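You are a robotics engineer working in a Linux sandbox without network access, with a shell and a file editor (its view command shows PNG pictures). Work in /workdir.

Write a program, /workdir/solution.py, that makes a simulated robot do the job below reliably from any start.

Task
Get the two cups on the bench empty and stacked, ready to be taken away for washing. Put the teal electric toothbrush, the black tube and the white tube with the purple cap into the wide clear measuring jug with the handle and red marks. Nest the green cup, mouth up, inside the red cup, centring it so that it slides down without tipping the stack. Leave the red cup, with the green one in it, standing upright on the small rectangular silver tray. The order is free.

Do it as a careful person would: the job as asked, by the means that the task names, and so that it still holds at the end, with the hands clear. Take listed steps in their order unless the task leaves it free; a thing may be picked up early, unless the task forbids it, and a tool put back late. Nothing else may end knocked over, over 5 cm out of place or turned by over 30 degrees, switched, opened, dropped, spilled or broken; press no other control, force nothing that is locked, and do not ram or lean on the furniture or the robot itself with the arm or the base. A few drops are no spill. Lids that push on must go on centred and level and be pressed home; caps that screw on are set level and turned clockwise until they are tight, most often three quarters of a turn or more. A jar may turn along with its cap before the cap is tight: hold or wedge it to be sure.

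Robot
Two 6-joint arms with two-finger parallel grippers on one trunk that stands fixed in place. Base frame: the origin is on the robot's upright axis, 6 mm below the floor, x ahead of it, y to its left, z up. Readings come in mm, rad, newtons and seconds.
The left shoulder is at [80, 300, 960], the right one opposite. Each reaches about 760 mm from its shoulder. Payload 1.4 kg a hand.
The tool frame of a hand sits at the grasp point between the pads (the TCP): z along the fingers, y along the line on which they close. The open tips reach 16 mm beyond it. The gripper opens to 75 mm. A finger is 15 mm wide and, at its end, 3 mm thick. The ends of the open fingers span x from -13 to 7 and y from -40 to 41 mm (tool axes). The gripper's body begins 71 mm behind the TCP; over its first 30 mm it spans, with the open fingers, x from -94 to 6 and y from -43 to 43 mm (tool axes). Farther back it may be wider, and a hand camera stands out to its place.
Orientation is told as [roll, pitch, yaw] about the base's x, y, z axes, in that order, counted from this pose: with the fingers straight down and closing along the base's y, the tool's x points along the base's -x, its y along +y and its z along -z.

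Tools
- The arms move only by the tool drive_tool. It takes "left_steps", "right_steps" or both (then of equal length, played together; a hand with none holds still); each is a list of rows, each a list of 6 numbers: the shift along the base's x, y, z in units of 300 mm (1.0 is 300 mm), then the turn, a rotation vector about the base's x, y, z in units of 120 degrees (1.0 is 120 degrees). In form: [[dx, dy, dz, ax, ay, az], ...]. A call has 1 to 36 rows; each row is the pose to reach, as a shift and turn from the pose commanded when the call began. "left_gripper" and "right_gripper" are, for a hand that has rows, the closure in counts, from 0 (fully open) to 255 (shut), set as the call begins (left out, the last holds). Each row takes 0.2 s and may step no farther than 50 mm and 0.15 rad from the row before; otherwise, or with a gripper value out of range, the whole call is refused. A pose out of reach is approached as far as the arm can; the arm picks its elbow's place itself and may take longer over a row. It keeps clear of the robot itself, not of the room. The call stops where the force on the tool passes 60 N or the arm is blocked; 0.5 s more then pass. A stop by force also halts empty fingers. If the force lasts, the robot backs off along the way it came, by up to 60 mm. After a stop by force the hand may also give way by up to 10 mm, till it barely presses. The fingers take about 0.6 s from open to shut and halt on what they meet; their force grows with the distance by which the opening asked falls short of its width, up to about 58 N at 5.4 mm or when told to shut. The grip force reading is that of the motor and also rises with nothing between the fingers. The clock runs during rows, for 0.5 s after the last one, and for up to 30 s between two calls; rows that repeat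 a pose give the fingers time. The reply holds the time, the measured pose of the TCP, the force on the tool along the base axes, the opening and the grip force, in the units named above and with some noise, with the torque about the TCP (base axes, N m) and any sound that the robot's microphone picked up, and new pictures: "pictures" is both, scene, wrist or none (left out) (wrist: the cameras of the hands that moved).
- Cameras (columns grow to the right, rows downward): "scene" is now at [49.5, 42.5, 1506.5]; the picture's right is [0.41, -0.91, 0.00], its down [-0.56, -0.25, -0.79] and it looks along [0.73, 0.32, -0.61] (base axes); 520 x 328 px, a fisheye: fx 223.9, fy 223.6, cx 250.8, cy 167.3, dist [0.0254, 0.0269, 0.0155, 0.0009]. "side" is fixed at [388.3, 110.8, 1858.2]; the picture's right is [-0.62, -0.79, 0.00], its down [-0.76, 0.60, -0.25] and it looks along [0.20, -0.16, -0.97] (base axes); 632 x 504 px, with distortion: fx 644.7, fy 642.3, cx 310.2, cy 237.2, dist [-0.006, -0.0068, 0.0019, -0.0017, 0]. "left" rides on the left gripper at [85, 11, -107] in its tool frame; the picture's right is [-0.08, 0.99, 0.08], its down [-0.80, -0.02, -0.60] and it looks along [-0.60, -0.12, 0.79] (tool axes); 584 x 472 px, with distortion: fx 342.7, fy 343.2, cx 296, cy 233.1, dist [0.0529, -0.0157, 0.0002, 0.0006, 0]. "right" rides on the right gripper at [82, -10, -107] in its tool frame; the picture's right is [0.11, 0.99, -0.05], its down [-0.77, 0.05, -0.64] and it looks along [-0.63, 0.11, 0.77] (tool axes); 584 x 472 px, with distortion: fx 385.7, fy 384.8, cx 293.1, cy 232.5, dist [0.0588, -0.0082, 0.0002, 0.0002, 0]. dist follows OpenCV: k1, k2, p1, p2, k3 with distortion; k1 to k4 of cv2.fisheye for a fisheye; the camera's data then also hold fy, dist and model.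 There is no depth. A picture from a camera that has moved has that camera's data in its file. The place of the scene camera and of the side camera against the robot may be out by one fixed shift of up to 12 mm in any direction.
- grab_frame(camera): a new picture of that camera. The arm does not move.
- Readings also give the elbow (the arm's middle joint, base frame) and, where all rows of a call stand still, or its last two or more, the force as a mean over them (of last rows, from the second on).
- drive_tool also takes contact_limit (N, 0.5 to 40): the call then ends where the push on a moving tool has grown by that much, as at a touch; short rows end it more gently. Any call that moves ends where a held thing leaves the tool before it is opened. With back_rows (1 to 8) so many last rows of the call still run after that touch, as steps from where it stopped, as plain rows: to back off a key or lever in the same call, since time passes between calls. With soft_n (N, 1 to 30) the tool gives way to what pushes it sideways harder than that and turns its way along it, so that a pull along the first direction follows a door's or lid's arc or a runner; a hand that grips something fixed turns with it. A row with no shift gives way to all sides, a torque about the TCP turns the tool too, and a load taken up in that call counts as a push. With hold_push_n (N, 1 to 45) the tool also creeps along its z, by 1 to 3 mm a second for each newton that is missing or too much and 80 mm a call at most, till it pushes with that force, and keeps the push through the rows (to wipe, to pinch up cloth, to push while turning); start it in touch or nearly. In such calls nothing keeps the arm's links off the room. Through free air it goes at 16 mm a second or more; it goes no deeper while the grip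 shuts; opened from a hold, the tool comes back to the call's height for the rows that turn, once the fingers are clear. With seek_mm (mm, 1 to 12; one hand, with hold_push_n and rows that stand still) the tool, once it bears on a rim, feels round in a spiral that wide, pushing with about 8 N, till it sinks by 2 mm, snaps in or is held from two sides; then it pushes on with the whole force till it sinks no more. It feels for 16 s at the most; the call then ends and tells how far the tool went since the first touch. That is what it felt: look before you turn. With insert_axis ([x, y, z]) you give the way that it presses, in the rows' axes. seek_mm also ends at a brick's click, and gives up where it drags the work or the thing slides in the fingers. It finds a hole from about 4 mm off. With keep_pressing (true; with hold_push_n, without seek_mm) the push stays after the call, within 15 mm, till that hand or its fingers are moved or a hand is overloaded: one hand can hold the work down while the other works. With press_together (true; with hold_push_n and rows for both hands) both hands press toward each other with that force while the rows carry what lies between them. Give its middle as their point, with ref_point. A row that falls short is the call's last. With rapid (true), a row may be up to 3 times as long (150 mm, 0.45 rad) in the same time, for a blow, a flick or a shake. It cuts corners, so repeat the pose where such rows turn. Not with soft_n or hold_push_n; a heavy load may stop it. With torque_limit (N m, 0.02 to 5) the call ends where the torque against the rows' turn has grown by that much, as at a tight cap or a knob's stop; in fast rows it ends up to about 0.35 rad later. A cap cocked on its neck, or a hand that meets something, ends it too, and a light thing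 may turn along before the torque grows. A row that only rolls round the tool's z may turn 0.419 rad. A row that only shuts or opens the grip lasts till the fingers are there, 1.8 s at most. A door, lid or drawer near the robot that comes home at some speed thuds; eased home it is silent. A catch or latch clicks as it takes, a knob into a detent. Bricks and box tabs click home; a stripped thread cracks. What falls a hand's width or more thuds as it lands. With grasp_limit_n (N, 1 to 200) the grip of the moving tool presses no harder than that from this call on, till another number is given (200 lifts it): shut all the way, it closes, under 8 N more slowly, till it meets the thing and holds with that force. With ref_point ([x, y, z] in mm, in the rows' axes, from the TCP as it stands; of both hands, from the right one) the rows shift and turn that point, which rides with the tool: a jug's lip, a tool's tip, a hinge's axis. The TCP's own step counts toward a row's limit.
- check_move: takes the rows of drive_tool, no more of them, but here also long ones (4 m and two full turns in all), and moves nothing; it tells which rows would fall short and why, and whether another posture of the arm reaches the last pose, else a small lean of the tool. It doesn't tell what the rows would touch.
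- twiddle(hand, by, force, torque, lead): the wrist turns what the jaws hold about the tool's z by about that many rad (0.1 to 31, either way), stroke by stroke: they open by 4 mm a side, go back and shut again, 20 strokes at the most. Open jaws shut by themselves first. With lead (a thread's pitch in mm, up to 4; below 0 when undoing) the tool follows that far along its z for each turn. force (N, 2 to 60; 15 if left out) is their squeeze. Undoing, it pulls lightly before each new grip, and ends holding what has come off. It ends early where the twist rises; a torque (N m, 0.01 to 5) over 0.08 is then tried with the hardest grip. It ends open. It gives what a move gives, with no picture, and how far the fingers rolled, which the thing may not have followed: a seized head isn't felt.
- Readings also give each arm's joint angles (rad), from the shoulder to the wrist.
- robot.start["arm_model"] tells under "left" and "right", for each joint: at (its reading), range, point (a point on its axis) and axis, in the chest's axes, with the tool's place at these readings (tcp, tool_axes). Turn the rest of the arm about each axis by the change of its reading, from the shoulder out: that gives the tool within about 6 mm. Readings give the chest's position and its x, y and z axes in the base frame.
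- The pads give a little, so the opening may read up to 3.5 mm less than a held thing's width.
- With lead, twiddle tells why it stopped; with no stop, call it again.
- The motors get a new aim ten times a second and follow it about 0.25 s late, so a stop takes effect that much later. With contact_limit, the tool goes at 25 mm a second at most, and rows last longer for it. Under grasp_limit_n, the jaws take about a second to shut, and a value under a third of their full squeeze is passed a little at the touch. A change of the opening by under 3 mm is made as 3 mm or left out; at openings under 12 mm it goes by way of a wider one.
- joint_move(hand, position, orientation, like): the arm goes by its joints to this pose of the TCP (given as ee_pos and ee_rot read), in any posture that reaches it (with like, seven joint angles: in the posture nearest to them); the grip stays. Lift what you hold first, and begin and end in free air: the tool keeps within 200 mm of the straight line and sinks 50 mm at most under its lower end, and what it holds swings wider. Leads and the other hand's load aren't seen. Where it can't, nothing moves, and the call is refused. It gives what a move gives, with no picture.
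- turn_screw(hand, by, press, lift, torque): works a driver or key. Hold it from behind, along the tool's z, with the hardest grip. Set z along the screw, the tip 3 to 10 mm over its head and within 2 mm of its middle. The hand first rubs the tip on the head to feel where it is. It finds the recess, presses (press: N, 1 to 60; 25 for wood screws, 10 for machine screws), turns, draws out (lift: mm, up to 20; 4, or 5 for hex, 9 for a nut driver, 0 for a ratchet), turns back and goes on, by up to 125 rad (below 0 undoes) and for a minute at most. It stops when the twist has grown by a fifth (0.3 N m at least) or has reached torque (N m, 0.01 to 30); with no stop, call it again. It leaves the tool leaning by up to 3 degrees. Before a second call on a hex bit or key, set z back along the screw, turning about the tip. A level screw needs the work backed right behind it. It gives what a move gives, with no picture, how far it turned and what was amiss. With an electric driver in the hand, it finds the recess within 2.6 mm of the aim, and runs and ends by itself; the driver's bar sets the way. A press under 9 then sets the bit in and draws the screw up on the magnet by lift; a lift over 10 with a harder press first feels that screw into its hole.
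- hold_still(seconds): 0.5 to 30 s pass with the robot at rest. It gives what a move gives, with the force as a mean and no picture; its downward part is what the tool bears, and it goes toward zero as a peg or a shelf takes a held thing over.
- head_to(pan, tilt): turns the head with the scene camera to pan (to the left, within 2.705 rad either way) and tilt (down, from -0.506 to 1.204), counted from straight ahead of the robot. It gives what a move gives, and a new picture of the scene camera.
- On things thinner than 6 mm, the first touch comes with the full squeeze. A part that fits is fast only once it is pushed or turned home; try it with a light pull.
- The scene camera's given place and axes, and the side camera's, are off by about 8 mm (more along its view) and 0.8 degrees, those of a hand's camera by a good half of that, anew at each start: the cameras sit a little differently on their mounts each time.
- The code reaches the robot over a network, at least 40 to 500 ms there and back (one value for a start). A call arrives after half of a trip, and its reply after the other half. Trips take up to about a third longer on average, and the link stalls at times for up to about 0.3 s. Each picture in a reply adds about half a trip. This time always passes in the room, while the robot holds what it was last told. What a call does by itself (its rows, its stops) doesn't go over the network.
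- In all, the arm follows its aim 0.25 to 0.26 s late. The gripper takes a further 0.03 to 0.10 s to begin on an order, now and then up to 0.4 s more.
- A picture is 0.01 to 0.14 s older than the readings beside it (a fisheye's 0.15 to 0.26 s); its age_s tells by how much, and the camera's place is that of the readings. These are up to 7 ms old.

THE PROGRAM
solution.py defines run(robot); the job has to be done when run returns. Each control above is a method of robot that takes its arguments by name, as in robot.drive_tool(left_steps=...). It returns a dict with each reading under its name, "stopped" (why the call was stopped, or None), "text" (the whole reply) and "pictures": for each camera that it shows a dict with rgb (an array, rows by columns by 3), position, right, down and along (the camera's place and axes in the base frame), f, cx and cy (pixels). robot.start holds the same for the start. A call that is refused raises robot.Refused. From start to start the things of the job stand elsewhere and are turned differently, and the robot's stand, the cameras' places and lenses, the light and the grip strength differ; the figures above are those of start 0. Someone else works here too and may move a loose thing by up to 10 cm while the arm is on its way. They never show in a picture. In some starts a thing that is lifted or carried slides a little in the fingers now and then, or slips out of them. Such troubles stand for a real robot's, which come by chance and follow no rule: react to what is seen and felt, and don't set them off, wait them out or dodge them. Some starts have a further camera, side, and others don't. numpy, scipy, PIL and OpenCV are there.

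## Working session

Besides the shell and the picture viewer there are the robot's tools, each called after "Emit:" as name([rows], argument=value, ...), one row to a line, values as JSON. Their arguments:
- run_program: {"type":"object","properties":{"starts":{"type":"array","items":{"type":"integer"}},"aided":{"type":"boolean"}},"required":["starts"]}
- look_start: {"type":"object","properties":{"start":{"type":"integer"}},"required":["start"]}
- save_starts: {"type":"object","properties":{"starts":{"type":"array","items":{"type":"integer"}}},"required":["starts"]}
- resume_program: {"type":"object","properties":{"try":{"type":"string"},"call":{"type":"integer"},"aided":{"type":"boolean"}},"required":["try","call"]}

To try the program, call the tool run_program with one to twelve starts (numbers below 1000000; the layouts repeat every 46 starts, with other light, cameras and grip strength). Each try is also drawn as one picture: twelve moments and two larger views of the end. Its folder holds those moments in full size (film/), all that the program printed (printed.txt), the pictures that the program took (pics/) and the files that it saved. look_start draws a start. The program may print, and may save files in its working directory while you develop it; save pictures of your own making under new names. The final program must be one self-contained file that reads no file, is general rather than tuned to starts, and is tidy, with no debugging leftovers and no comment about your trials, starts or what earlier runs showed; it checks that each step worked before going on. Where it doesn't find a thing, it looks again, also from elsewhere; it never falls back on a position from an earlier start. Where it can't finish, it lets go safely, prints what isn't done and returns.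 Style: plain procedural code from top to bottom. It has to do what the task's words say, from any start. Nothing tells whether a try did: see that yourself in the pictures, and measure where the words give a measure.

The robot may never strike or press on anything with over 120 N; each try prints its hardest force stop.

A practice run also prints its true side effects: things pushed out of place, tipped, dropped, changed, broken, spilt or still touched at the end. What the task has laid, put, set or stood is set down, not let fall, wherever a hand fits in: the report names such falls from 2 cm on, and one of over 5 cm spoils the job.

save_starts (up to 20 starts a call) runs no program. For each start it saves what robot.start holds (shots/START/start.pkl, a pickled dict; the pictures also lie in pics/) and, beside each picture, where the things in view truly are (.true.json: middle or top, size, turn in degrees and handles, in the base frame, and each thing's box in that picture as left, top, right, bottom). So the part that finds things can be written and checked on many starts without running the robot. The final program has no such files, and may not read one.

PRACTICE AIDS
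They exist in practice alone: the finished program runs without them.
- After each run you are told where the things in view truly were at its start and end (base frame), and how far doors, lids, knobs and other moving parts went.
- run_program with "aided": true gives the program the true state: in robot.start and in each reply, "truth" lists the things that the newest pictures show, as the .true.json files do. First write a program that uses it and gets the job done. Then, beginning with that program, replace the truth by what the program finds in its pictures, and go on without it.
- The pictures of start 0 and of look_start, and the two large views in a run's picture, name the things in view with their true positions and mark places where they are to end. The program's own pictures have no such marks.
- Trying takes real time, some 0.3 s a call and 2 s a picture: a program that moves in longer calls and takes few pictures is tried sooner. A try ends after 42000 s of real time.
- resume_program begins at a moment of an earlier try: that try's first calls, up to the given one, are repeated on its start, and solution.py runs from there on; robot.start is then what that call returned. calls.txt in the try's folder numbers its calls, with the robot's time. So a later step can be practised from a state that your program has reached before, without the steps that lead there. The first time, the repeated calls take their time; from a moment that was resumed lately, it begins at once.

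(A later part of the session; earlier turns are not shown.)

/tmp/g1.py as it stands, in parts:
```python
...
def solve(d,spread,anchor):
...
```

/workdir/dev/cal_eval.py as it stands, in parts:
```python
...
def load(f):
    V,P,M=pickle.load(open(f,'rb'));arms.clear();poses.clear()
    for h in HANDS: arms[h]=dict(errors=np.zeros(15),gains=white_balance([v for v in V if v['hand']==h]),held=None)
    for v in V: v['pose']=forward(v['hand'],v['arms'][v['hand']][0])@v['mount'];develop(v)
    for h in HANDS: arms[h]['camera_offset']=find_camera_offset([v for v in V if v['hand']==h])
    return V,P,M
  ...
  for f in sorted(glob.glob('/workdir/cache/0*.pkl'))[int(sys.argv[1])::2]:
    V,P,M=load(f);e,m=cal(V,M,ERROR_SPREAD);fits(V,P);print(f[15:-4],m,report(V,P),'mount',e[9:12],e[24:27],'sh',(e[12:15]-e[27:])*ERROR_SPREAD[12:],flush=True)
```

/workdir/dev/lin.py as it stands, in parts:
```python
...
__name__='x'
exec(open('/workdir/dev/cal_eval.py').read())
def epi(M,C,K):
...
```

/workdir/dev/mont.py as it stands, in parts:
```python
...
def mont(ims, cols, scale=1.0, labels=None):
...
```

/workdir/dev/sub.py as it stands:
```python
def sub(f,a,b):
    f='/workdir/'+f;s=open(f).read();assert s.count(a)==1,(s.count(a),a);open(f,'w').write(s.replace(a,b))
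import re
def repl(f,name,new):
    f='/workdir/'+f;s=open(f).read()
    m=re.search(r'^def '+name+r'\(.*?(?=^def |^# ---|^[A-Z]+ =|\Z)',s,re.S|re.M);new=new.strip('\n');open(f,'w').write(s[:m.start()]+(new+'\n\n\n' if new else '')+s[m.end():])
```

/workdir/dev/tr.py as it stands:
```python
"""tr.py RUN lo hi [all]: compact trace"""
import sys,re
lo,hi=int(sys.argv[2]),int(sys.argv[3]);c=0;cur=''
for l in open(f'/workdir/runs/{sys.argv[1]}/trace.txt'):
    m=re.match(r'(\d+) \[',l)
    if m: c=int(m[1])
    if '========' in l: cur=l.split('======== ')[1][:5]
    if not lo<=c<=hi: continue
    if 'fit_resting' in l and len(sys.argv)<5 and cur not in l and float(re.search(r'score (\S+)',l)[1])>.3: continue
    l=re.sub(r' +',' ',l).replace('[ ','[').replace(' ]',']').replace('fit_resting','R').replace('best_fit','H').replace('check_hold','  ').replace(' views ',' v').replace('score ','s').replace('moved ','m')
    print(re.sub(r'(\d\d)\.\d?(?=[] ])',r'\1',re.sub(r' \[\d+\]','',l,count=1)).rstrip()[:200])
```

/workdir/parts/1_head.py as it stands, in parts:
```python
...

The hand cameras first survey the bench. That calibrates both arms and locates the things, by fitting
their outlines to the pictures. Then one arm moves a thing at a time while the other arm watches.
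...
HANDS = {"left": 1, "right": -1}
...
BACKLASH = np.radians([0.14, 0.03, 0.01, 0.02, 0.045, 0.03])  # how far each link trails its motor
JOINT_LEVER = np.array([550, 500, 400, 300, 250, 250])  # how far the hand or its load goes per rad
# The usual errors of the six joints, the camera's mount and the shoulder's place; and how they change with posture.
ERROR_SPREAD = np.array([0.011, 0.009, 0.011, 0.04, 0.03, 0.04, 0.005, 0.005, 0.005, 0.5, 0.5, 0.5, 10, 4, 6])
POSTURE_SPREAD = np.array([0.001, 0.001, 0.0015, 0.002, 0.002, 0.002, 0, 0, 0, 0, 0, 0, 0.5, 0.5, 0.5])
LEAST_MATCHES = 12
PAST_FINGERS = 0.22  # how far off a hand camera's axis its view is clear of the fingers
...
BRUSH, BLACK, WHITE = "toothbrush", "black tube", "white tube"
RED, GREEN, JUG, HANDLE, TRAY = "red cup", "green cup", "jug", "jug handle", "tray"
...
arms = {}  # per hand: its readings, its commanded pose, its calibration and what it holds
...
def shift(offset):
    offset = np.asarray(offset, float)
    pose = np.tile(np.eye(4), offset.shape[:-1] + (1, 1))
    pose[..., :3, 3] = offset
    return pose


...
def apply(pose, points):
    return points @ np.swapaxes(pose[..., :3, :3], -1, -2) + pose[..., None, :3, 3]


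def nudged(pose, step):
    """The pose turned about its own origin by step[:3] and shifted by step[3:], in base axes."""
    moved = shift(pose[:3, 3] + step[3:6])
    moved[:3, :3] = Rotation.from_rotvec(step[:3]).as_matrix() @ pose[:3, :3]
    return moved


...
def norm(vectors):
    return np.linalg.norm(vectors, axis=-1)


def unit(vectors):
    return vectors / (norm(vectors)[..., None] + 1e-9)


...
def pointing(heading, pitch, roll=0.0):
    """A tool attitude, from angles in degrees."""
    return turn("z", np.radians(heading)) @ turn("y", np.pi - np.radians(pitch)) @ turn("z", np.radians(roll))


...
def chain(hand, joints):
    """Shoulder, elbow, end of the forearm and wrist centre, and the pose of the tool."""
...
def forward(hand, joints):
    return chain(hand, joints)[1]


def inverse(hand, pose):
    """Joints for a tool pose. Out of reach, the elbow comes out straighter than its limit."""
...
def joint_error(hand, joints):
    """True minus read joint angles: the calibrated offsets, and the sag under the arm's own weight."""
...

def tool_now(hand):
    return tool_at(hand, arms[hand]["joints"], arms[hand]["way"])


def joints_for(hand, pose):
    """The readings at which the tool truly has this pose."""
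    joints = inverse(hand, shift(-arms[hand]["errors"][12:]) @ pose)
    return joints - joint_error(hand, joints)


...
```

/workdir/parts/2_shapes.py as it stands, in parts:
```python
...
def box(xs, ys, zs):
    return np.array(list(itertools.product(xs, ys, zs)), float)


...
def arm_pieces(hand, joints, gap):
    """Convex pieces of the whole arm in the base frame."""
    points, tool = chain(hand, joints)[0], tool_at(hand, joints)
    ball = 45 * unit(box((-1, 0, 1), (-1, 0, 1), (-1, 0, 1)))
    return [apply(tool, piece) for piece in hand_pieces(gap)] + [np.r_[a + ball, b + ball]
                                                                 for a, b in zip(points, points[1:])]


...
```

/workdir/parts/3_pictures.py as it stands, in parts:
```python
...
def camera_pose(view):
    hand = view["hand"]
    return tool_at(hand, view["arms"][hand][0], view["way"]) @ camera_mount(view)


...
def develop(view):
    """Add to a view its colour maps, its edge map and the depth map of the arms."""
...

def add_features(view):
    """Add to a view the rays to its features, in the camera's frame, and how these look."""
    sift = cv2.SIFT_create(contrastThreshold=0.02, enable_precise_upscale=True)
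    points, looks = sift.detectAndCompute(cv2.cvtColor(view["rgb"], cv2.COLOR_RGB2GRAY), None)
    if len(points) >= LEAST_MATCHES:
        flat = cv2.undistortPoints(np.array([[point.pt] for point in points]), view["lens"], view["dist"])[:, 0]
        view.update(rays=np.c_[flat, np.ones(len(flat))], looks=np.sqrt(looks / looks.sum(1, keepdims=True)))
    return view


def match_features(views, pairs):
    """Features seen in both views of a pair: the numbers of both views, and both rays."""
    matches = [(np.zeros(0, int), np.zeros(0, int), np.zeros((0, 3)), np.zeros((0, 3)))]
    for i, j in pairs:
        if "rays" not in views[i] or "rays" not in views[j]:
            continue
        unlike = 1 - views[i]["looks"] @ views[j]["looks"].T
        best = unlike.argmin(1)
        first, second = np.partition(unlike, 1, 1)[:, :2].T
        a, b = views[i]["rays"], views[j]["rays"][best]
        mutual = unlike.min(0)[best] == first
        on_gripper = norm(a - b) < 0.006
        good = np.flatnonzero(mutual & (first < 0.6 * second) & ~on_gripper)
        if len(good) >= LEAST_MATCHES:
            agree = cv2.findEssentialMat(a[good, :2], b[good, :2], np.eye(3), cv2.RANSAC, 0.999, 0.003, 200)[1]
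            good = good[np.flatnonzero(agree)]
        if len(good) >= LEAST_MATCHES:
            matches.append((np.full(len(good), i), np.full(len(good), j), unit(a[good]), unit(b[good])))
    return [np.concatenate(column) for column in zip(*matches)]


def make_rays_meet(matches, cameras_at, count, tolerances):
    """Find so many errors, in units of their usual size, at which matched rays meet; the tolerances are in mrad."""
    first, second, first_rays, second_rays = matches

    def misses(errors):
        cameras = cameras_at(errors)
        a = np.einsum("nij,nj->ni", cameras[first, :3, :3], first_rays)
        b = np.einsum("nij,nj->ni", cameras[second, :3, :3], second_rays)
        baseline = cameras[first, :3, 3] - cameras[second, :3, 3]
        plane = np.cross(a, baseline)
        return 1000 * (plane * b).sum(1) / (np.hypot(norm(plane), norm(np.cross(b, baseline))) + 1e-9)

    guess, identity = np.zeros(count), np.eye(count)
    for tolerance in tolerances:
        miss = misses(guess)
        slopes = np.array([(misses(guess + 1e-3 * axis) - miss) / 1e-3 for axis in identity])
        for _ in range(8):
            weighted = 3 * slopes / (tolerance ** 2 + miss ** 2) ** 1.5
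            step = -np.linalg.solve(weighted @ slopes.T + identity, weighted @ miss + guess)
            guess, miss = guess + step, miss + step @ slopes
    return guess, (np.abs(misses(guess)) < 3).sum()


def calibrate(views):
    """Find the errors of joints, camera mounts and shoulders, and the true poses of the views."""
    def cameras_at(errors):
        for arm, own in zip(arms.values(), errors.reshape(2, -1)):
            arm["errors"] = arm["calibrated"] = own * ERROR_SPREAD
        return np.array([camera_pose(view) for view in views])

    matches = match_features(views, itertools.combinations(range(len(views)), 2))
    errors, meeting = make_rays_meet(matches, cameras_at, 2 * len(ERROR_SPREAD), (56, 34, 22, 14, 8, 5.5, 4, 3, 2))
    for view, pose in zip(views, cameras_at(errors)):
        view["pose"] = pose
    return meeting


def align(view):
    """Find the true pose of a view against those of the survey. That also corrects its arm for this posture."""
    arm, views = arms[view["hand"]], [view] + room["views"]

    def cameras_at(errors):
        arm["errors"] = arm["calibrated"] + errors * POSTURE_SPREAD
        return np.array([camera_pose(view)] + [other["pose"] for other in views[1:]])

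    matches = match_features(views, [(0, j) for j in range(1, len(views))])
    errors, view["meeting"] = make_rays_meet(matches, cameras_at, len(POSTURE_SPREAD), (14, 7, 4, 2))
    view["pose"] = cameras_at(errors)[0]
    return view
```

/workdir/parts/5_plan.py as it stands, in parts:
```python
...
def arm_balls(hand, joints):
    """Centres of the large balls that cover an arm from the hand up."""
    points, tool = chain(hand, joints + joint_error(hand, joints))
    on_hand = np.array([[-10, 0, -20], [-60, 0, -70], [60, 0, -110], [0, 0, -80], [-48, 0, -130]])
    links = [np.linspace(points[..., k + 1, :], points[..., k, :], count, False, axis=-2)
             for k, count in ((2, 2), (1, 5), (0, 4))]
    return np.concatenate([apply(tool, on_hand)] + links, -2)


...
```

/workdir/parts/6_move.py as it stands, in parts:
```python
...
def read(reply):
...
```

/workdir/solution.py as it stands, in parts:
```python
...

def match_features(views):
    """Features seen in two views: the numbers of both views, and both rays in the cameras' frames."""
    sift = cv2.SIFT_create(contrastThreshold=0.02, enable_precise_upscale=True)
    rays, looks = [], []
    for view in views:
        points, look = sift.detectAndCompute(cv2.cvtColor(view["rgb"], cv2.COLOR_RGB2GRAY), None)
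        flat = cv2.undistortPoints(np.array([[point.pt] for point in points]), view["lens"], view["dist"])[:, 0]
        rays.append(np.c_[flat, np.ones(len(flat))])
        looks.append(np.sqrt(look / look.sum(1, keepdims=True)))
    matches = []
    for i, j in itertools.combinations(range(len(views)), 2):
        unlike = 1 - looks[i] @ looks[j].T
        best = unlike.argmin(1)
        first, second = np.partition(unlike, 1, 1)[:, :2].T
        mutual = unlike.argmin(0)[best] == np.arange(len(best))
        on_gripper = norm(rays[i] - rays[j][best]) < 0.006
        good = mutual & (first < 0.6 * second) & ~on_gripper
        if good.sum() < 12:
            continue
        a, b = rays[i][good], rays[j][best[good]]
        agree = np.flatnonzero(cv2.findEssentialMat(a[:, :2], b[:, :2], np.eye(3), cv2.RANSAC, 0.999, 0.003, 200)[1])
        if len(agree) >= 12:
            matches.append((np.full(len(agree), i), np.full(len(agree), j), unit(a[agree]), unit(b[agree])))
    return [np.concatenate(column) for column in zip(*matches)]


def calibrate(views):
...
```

```bash
cd /workdir && python3 - <<'EOF'
import sys;sys.path.insert(0,'dev')
from sub import *
f='parts/1_head.py'
s=open(f).read();i=s.index('# The usual errors of the six');j=s.index('LEAST_MATCHES')
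open(f,'w').write(s[:i]+'''# The usual errors of the six joints; then, each as a turn and a shift, of the camera's mount and the arm's base.
ERROR_SPREAD = np.array([0.002, 0.008, 0.008, 0.04, 0.035, 0.04, 0.005, 0.005, 0.006, 0.4, 0.3, 0.4,
                         0.0016, 0.001, 0, 0.5, 1, 1.4])
'''+s[j:])
repl(f,'tool_at','''
def base_pose(hand, errors):
    """The pose of an arm's base. The robot's own calibration sets it so that the TCP is right round its rest pose."""
    rest = shift([400, 300 * HANDS[hand], 890])
    corners = box(*[(-70, 70)] * 3)
    joints = inverse(hand, rest @ shift(corners) @ pointing(0, 0))
    reached = forward(hand, joints + joint_error(hand, joints))[:, :3, 3]
    correction = Rotation.align_vectors(corners, reached - reached.mean(0))[0].as_rotvec()
    return nudged(rest, errors + [*correction, 0, 0, 0]) @ shift(-reached.mean(0))


def set_errors(hand, errors):
    arms[hand]["errors"] = errors
    arms[hand]["base"] = base_pose(hand, errors[12:])


def tool_at(hand, joints, way=0):
    """The true tool pose at these readings; way is the direction in which each joint moved last."""
    return arms[hand]["base"] @ forward(hand, joints + joint_error(hand, joints) - BACKLASH * way)
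''')
sub(f,'inverse(hand, shift(-arms[hand]["errors"][12:]) @ pose)','inverse(hand, np.linalg.inv(arms[hand]["base"]) @ pose)')
f='parts/3_pictures.py'
repl(f,'align','')
repl(f,'match_features','''
def match_features(views):
    """Features seen in two views: the numbers of both views, and both rays in their cameras' frames."""
    sift = cv2.SIFT_create(contrastThreshold=0.02, enable_precise_upscale=True)
    features = {}
    for k, view in enumerate(views):
        points, looks = sift.detectAndCompute(cv2.cvtColor(view["rgb"], cv2.COLOR_RGB2GRAY), None)
        if len(points) >= LEAST_MATCHES:
            flat = cv2.undistortPoints(np.array([[point.pt] for point in points]), view["lens"], view["dist"])[:, 0]
            features[k] = np.c_[flat, np.ones(len(flat))], np.sqrt(looks / looks.sum(1, keepdims=True))
    matches = [(np.zeros(0, int), np.zeros(0, int), np.zeros((0, 3)), np.zeros((0, 3)))]
    for i, j in itertools.combinations(features, 2):
        unlike = 1 - features[i][1] @ features[j][1].T
        best = unlike.argmin(1)
        first, second = np.partition(unlike, 1, 1)[:, :2].T
        a, b = features[i][0], features[j][0][best]
        mutual = unlike.min(0)[best] == first
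        on_gripper = norm(a - b) < 0.006
        good = np.flatnonzero(mutual & (first < 0.6 * second) & ~on_gripper)
        if len(good) >= LEAST_MATCHES:
            agree = cv2.findEssentialMat(a[good, :2], b[good, :2], np.eye(3), cv2.RANSAC, 0.999, 0.003, 200)[1]
            good = good[np.flatnonzero(agree)]
        if len(good) >= LEAST_MATCHES:
            matches.append((np.full(len(good), i), np.full(len(good), j), unit(a[good]), unit(b[good])))
    return [np.concatenate(column) for column in zip(*matches)]
''')
repl(f,'add_features','')
repl(f,'make_rays_meet','')
repl(f,'calibrate','''
def calibrate(views):
    """Find the errors of both arms at which the rays to the same features meet. Tells how many then do."""
    first, second, first_rays, second_rays = match_features(views)

    def misses(errors):
        for hand, own in zip(HANDS, errors.reshape(2, -1)):
            set_errors(hand, own * ERROR_SPREAD)
        cameras = np.array([camera_pose(view) for view in views])
        a = np.einsum("nij,nj->ni", cameras[first, :3, :3], first_rays)
        b = np.einsum("nij,nj->ni", cameras[second, :3, :3], second_rays)
        baseline = cameras[first, :3, 3] - cameras[second, :3, 3]
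        plane = np.cross(a, baseline)
        return 1000 * (plane * b).sum(1) / (np.hypot(norm(plane), norm(np.cross(b, baseline))) + 1e-9)

    guess = np.zeros(2 * len(ERROR_SPREAD))
    identity = np.eye(len(guess))
    for tolerance in (56, 34, 22, 14, 8, 5.5, 4, 3, 2):  # in mrad
        miss = misses(guess)
        slopes = np.array([(misses(guess + 1e-3 * axis) - miss) / 1e-3 for axis in identity])
        for _ in range(8):
            weighted = WW * slopes / (tolerance ** 2 + miss ** 2) ** 1.5
            step = -np.linalg.solve(weighted @ slopes.T + identity, weighted @ miss + guess)
            guess, miss = guess + step, miss + step @ slopes
    return (np.abs(misses(guess)) < 3).sum()
''')
sub('parts/2_shapes.py','''    points, tool = chain(hand, joints)[0], tool_at(hand, joints)
''','''    points, tool = links_at(hand, joints), tool_at(hand, joints)
''')
sub('parts/5_plan.py','''    points, tool = chain(hand, joints + joint_error(hand, joints))
''','''    points, tool = links_at(hand, joints), tool_at(hand, joints)
''')
sub('parts/1_head.py','''def tool_now(hand):''','''def links_at(hand, joints):
    return apply(arms[hand]["base"], chain(hand, joints + joint_error(hand, joints))[0])


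def tool_now(hand):''')
f='dev/cal_eval.py'
repl(f,'cal','''
WW=float(os.environ.get('WW',3))
def cal(V,M,spread=0):
    globals()['match_features']=lambda v:M
    m=calibrate(V)
    for v in V: v['pose']=camera_pose(v);develop(v)
    return [arms[h]['errors']/(ERROR_SPREAD+1e-9) for h in HANDS],m
NAMES=(RED,BLACK,BRUSH,WHITE,JUG,TRAY)
''')
sub(f,"held=None)\n","held=None);set_errors(h,np.zeros(18))\n")
sub(f,"'mount',e[9:12],e[24:27],'sh',(e[12:15]-e[27:])*ERROR_SPREAD[12:]","'max',[(int(abs(x).argmax()),float(abs(x).max().round(1))) for x in e]")
EOF
for w in 1 0.25; do export WW=$w; (python3 dev/cal_eval.py 0 & python3 dev/cal_eval.py 1; wait) | sort; done
```

```text
005_start1 3765 gauge [-0.   1.8  0.6] sd [0.3 1.3 0.8] L-R [1.3 0.7 0. ] sd [0.9 0.  1. ] max [(7, 2.0), (11, 2.0)]
005_start13 2395 gauge [-0.8 -0.8 -0.8] sd [0.6 1.2 1.4] L-R [-0.9  0.3 -0.1] sd [0.8 0.4 0.3] max [(6, 2.0), (3, 1.8)]
005_start17 2831 gauge [-2.3  1.  -0.7] sd [2.  0.7 1.3] L-R [-0.4 -0.1  0.1] sd [0.5 0.4 0.4] max [(7, 1.9), (6, 1.8)]
005_start2 2050 gauge [-1.7 -0.4  0. ] sd [0.9 1.8 1.5] L-R [-0.6  0.9 -0.8] sd [0.4 0.2 0.2] max [(1, 1.9), (9, 1.0)]
005_start24 2593 gauge [-1.4  0.7 -1.1] sd [2.1 1.  1.4] L-R [ 0.4  2.9 -1. ] sd [1.1 0.8 1. ] max [(2, 1.2), (6, 1.1)]
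005_start29 1733 gauge [-0.8 -0.8 -1.2] sd [0.9 0.5 0.5] L-R [-0.9  0.7 -0.2] sd [0.8 0.5 0.7] max [(4, 1.1), (3, 1.5)]
005_start3 2367 gauge [-3.3  0.1 -1.9] sd [2.2 0.7 1.3] L-R [-0.1  2.3 -0.2] sd [0.7 0.6 0.6] max [(5, 1.0), (3, 1.5)]
005_start34 2430 gauge [-2.6  1.3 -2.4] sd [1.4 1.3 1.2] L-R [-0.2  1.4 -0.1] sd [0.3 0.2 0.6] max [(9, 1.8), (5, 2.4)]
005_start4 2343 gauge [-1.8  0.7 -1.7] sd [0.7 0.3 0.8] L-R [0.3 1.5 0.4] sd [0.3 0.3 0.6] max [(11, 2.6), (5, 2.2)]
005_start5 1698 gauge [-2.1 -0.7 -0. ] sd [1.2 1.  1.7] L-R [ 0.4  1.3 -0.7] sd [0.4 0.4 0.9] max [(12, 1.2), (6, 3.0)]
005_start7 2192 gauge [-1.3 -1.4  0. ] sd [1.3 1.1 1.7] L-R [-1.4  1.9 -0.1] sd [0.7 0.9 0.5] max [(9, 2.6), (9, 1.3)]
006_start0 2078 gauge [-1.1 -0.7 -1.7] sd [0.7 1.2 0.8] L-R [-1.2  1.3  0.3] sd [0.4 0.3 0.4] max [(6, 1.2), (5, 2.1)]
013_start2 2244 gauge [-1.9 -0.4 -0.1] sd [0.9 1.8 1.5] L-R [-0.5  1.  -0.7] sd [0.3 0.2 0.2] max [(9, 1.9), (6, 0.9)]
013_start3 2361 gauge [-3.4  0.1 -1.8] sd [2.2 0.7 1.4] L-R [ 0.7  2.5 -0.5] sd [0.7 0.8 0.5] max [(6, 1.0), (3, 1.5)]
014_start0 2124 gauge [-1.4 -0.8 -1.7] sd [1.1 1.1 0.8] L-R [-0.8  1.4  0.3] sd [0.5 0.4 0.4] max [(9, 1.6), (5, 2.2)]
014_start1 3784 gauge [-0.   1.9  0.1] sd [0.3 1.1 0.7] L-R [ 1.1  1.  -0.3] sd [1.  0.1 1. ] max [(7, 2.0), (9, 2.6)]
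005_start1 3758 gauge [-0.1  1.8  0.4] sd [0.3 1.3 0.8] L-R [1.5 0.7 0. ] sd [0.8 0.1 1. ] max [(7, 2.0), (5, 1.5)]
005_start13 2376 gauge [-0.3 -1.  -0.6] sd [0.6 1.  1.3] L-R [-1.2  0.6 -0. ] sd [0.7 0.4 0.3] max [(6, 2.1), (3, 1.8)]
005_start17 2828 gauge [-2.1  1.  -0.6] sd [2.  0.6 1.3] L-R [-0.3  0.2  0.1] sd [0.5 0.3 0.3] max [(7, 1.9), (6, 1.8)]
005_start2 2044 gauge [-1.3 -0.3  0. ] sd [0.8 1.7 1.5] L-R [-0.8  1.1 -0.6] sd [0.3 0.2 0.2] max [(4, 1.6), (6, 0.9)]
005_start24 2589 gauge [-1.1  0.8 -0.9] sd [2.1 0.9 1.4] L-R [ 0.9  2.9 -1.1] sd [1.1 0.9 1.1] max [(3, 0.9), (6, 1.1)]
005_start29 1723 gauge [-0.7 -0.8 -1.1] sd [0.8 0.3 0.5] L-R [-1.5  0.8  0.7] sd [0.9 0.6 0.6] max [(4, 1.1), (3, 1.5)]
005_start3 2362 gauge [-3.4  0.1 -1.7] sd [2.3 0.7 1.3] L-R [-0.3  2.2 -0.1] sd [0.7 0.7 0.6] max [(5, 1.0), (3, 1.5)]
005_start34 2431 gauge [-2.4  1.1 -2. ] sd [1.3 1.2 1.2] L-R [-0.7  1.6  0. ] sd [0.3 0.3 0.6] max [(7, 1.0), (5, 2.4)]
005_start4 2316 gauge [-1.5  0.7 -1.4] sd [0.7 0.3 0.7] L-R [-0.3  1.9  0.3] sd [0.3 0.3 0.7] max [(6, 1.5), (5, 2.2)]
005_start5 1686 gauge [-1.6 -0.6  0.2] sd [1.1 0.8 1.7] L-R [0.5 1.9 0.1] sd [0.3 0.5 0.9] max [(3, 0.7), (6, 2.8)]
005_start7 2191 gauge [-0.8 -1.5  0.1] sd [1.1 0.9 1.5] L-R [-1.4  2.4 -0.1] sd [0.7 1.  0.4] max [(7, 1.6), (7, 1.1)]
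006_start0 2076 gauge [-0.6 -0.5 -1.4] sd [0.7 1.2 0.8] L-R [-1.4  1.2  0.4] sd [0.5 0.3 0.4] max [(6, 1.2), (5, 2.1)]
013_start2 2225 gauge [-1.7 -0.4 -0.2] sd [0.9 1.7 1.5] L-R [-0.8  1.2 -0.4] sd [0.3 0.2 0.2] max [(4, 1.6), (6, 0.8)]
013_start3 2358 gauge [-3.5  0.1 -1.8] sd [2.6 0.7 1.4] L-R [-0.4  3.   0.5] sd [0.7 0.8 0.5] max [(5, 1.0), (3, 1.6)]
014_start0 2117 gauge [-1.  -0.6 -1.7] sd [1.  1.1 0.8] L-R [-0.8  1.5  0.2] sd [0.5 0.4 0.4] max [(6, 1.3), (5, 2.1)]
014_start1 3755 gauge [-0.3  1.9 -0.1] sd [0.3 1.1 0.7] L-R [ 1.3  1.2 -0.4] sd [0.8 0.1 1. ] max [(7, 2.0), (5, 1.5)]
```

```bash
cd /workdir && sed -i 's/weighted = WW \* slopes/weighted = slopes/' parts/3_pictures.py
python3 dev/tr.py 014_start0 262 300 | head -40; python3 - <<'EOF'
import pickle,cv2,sys,numpy as np
sys.path.insert(0,'dev');from mont import mont
L=pickle.load(open('runs/014_start0/log.pkl','rb'));ims=[];last=None
for i,(n,kw,r) in enumerate(L):
    T={t['name']:t for t in r.get('truth') or []}
    if i>270 and 'rinse mug' in T and 'red cup' in T:
        s=str([(T[k]['centre'],T[k]['foot_top_z'],T[k]['yaw'],T[k]['tilt']) for k in('rinse mug','red cup')])
        if s!=last: print(i,s)
        last=s
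    if n=='grab_frame' and i>280 and len(ims)<12:
        im=cv2.imdecode(r['pictures'][kw['camera']]['rgb'],-1)[::-1,::-1,::-1].copy();cv2.putText(im,str(i),(5,30),0,1,(0,255,255),2);ims.append(cv2.resize(im,None,fx=.7,fy=.7))
cv2.imwrite('/tmp/a.png',mont(ims,4))
EOF
```

```text
263 settle left miss [-1.5 1.7 -1.8] [0.4 0.4 0.2] lead [0. -0.7 -0.3 -1.6 0. -0.2] F [3.6, -2.6, -2.7]
265 H green [526 23 894] tilt 0.8 err [2. 0.8 5.5] ttilt 2 s0.45 m4.3 v2
265    gap 5.6 hold [4.2 31 84] h-14 p55
273 H green [663 210 976] tilt 1.3 err [3. 1.4 1.3] ttilt 1 s0.53 m0.9 v3
273    gap 5.6 hold [3.9 32 85] h-15 p56
274 travel left miss [-3.1 0.9 -5.4] [0.4 1.1 -0.3] lead [0. -0.7 -0.3 -1.6 0. -0.2] F [-2.2, 1.3, -1.7]
281 settle left miss [-0.6 -0.1 -2.8] [0.1 0.3 0.] lead [-0.1 -0.9 -0.4 -1.9 0. -0.4] F [0.0, 1.5, -3.3]
283 H green [669 213 968] tilt 2.5 err [3.2 1.7 3.6] ttilt 2 s0.43 m3.8 v2
283    gap 5.5 hold [4.2 31 82] h-13 p53
289 H green [674 212 956] tilt 4.0 err [7.2 2.1 11] ttilt 3 s0.39 m10 v2
289    gap 5.5 hold [3.6 33 77] h-14 p49
290 glide left miss [2.2 -1.6 5.6] [-0.1 -0.8 -0.2] lead [-0.1 -0.8 -0.5 -1.9 -0.1 -0.4] F [-2.3, -0.1, -0.6]
296 settle left miss [3.2 -0.4 4.4] [-0.2 -1.2 -0.] lead [0. -0.3 -0. -0.9 0.1 -0.3] F [-1.3, 0.1, 0.9]
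298 H green [675 210 896] tilt 1.6 err [8. 0.7 6.6] ttilt 5 s0.22 m4.1 v2
298 H green [669 209 892] tilt 7.7 err [1.8 0.1 1.8] ttilt 5 s0.27 m13 v2
298    gap 5.5 hold [2.5 33 84] h-16 p58
271 [([662.0, 210.0, 983.0], [939.0, 1026.0], 101.0, 1), ([670.0, 211.0, 878.0], [830.0, 925.0], 132.0, 0)]
274 [([665.0, 213.0, 980.0], [936.0, 1024.0], 109.0, 2), ([670.0, 211.0, 878.0], [830.0, 925.0], 132.0, 0)]
275 [([667.0, 213.0, 972.0], [928.0, 1016.0], 110.0, 2), ([670.0, 211.0, 878.0], [830.0, 925.0], 132.0, 0)]
276 [([668.0, 213.0, 973.0], [929.0, 1017.0], 110.0, 2), ([670.0, 211.0, 878.0], [830.0, 925.0], 132.0, 0)]
277 [([668.0, 213.0, 973.0], [929.0, 1017.0], 109.0, 1), ([670.0, 211.0, 878.0], [830.0, 925.0], 132.0, 0)]
278 [([668.0, 213.0, 973.0], [929.0, 1017.0], 110.0, 2), ([670.0, 211.0, 878.0], [830.0, 925.0], 132.0, 0)]
279 [([671.0, 213.0, 979.0], [935.0, 1023.0], 110.0, 2), ([670.0, 211.0, 878.0], [830.0, 925.0], 132.0, 0)]
280 [([668.0, 213.0, 973.0], [929.0, 1016.0], 110.0, 2), ([670.0, 211.0, 878.0], [830.0, 925.0], 132.0, 0)]
281 [([668.0, 212.0, 973.0], [929.0, 1016.0], 110.0, 2), ([670.0, 211.0, 878.0], [830.0, 925.0], 132.0, 0)]
284 [([667.0, 211.0, 954.0], [909.0, 998.0], 111.0, 3), ([670.0, 211.0, 878.0], [830.0, 925.0], 133.0, 0)]
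285 [([668.0, 211.0, 952.0], [908.0, 997.0], 111.0, 3), ([670.0, 211.0, 878.0], [830.0, 925.0], 133.0, 0)]
286 [([671.0, 210.0, 954.0], [910.0, 999.0], 111.0, 3), ([670.0, 211.0, 878.0], [830.0, 925.0], 133.0, 0)]
287 [([669.0, 211.0, 953.0], [908.0, 998.0], 111.0, 3), ([670.0, 211.0, 878.0], [830.0, 925.0], 133.0, 0)]
290 [([667.0, 209.0, 899.0], [853.0, 945.0], 109.0, 5), ([668.0, 209.0, 879.0], [830.0, 929.0], 133.0, 2)]
291 [([667.0, 210.0, 899.0], [853.0, 945.0], 110.0, 5), ([668.0, 209.0, 879.0], [830.0, 929.0], 133.0, 3)]
292 [([667.0, 210.0, 898.0], [852.0, 944.0], 110.0, 5), ([668.0, 209.0, 879.0], [830.0, 929.0], 133.0, 3)]
293 [([669.0, 210.0, 898.0], [853.0, 944.0], 110.0, 5), ([670.0, 209.0, 879.0], [830.0, 928.0], 133.0, 2)]
299 [([668.0, 213.0, 897.0], [854.0, 941.0], 109.0, 1), ([668.0, 211.0, 879.0], [829.0, 929.0], 133.0, 3)]
300 [([668.0, 214.0, 897.0], [852.0, 942.0], 108.0, 3), ([667.0, 213.0, 878.0], [830.0, 925.0], 132.0, 0)]
301 [([665.0, 216.0, 878.0], [835.0, 920.0], 84.0, 0), ([665.0, 216.0, 878.0], [830.0, 925.0], 123.0, 0)]
```

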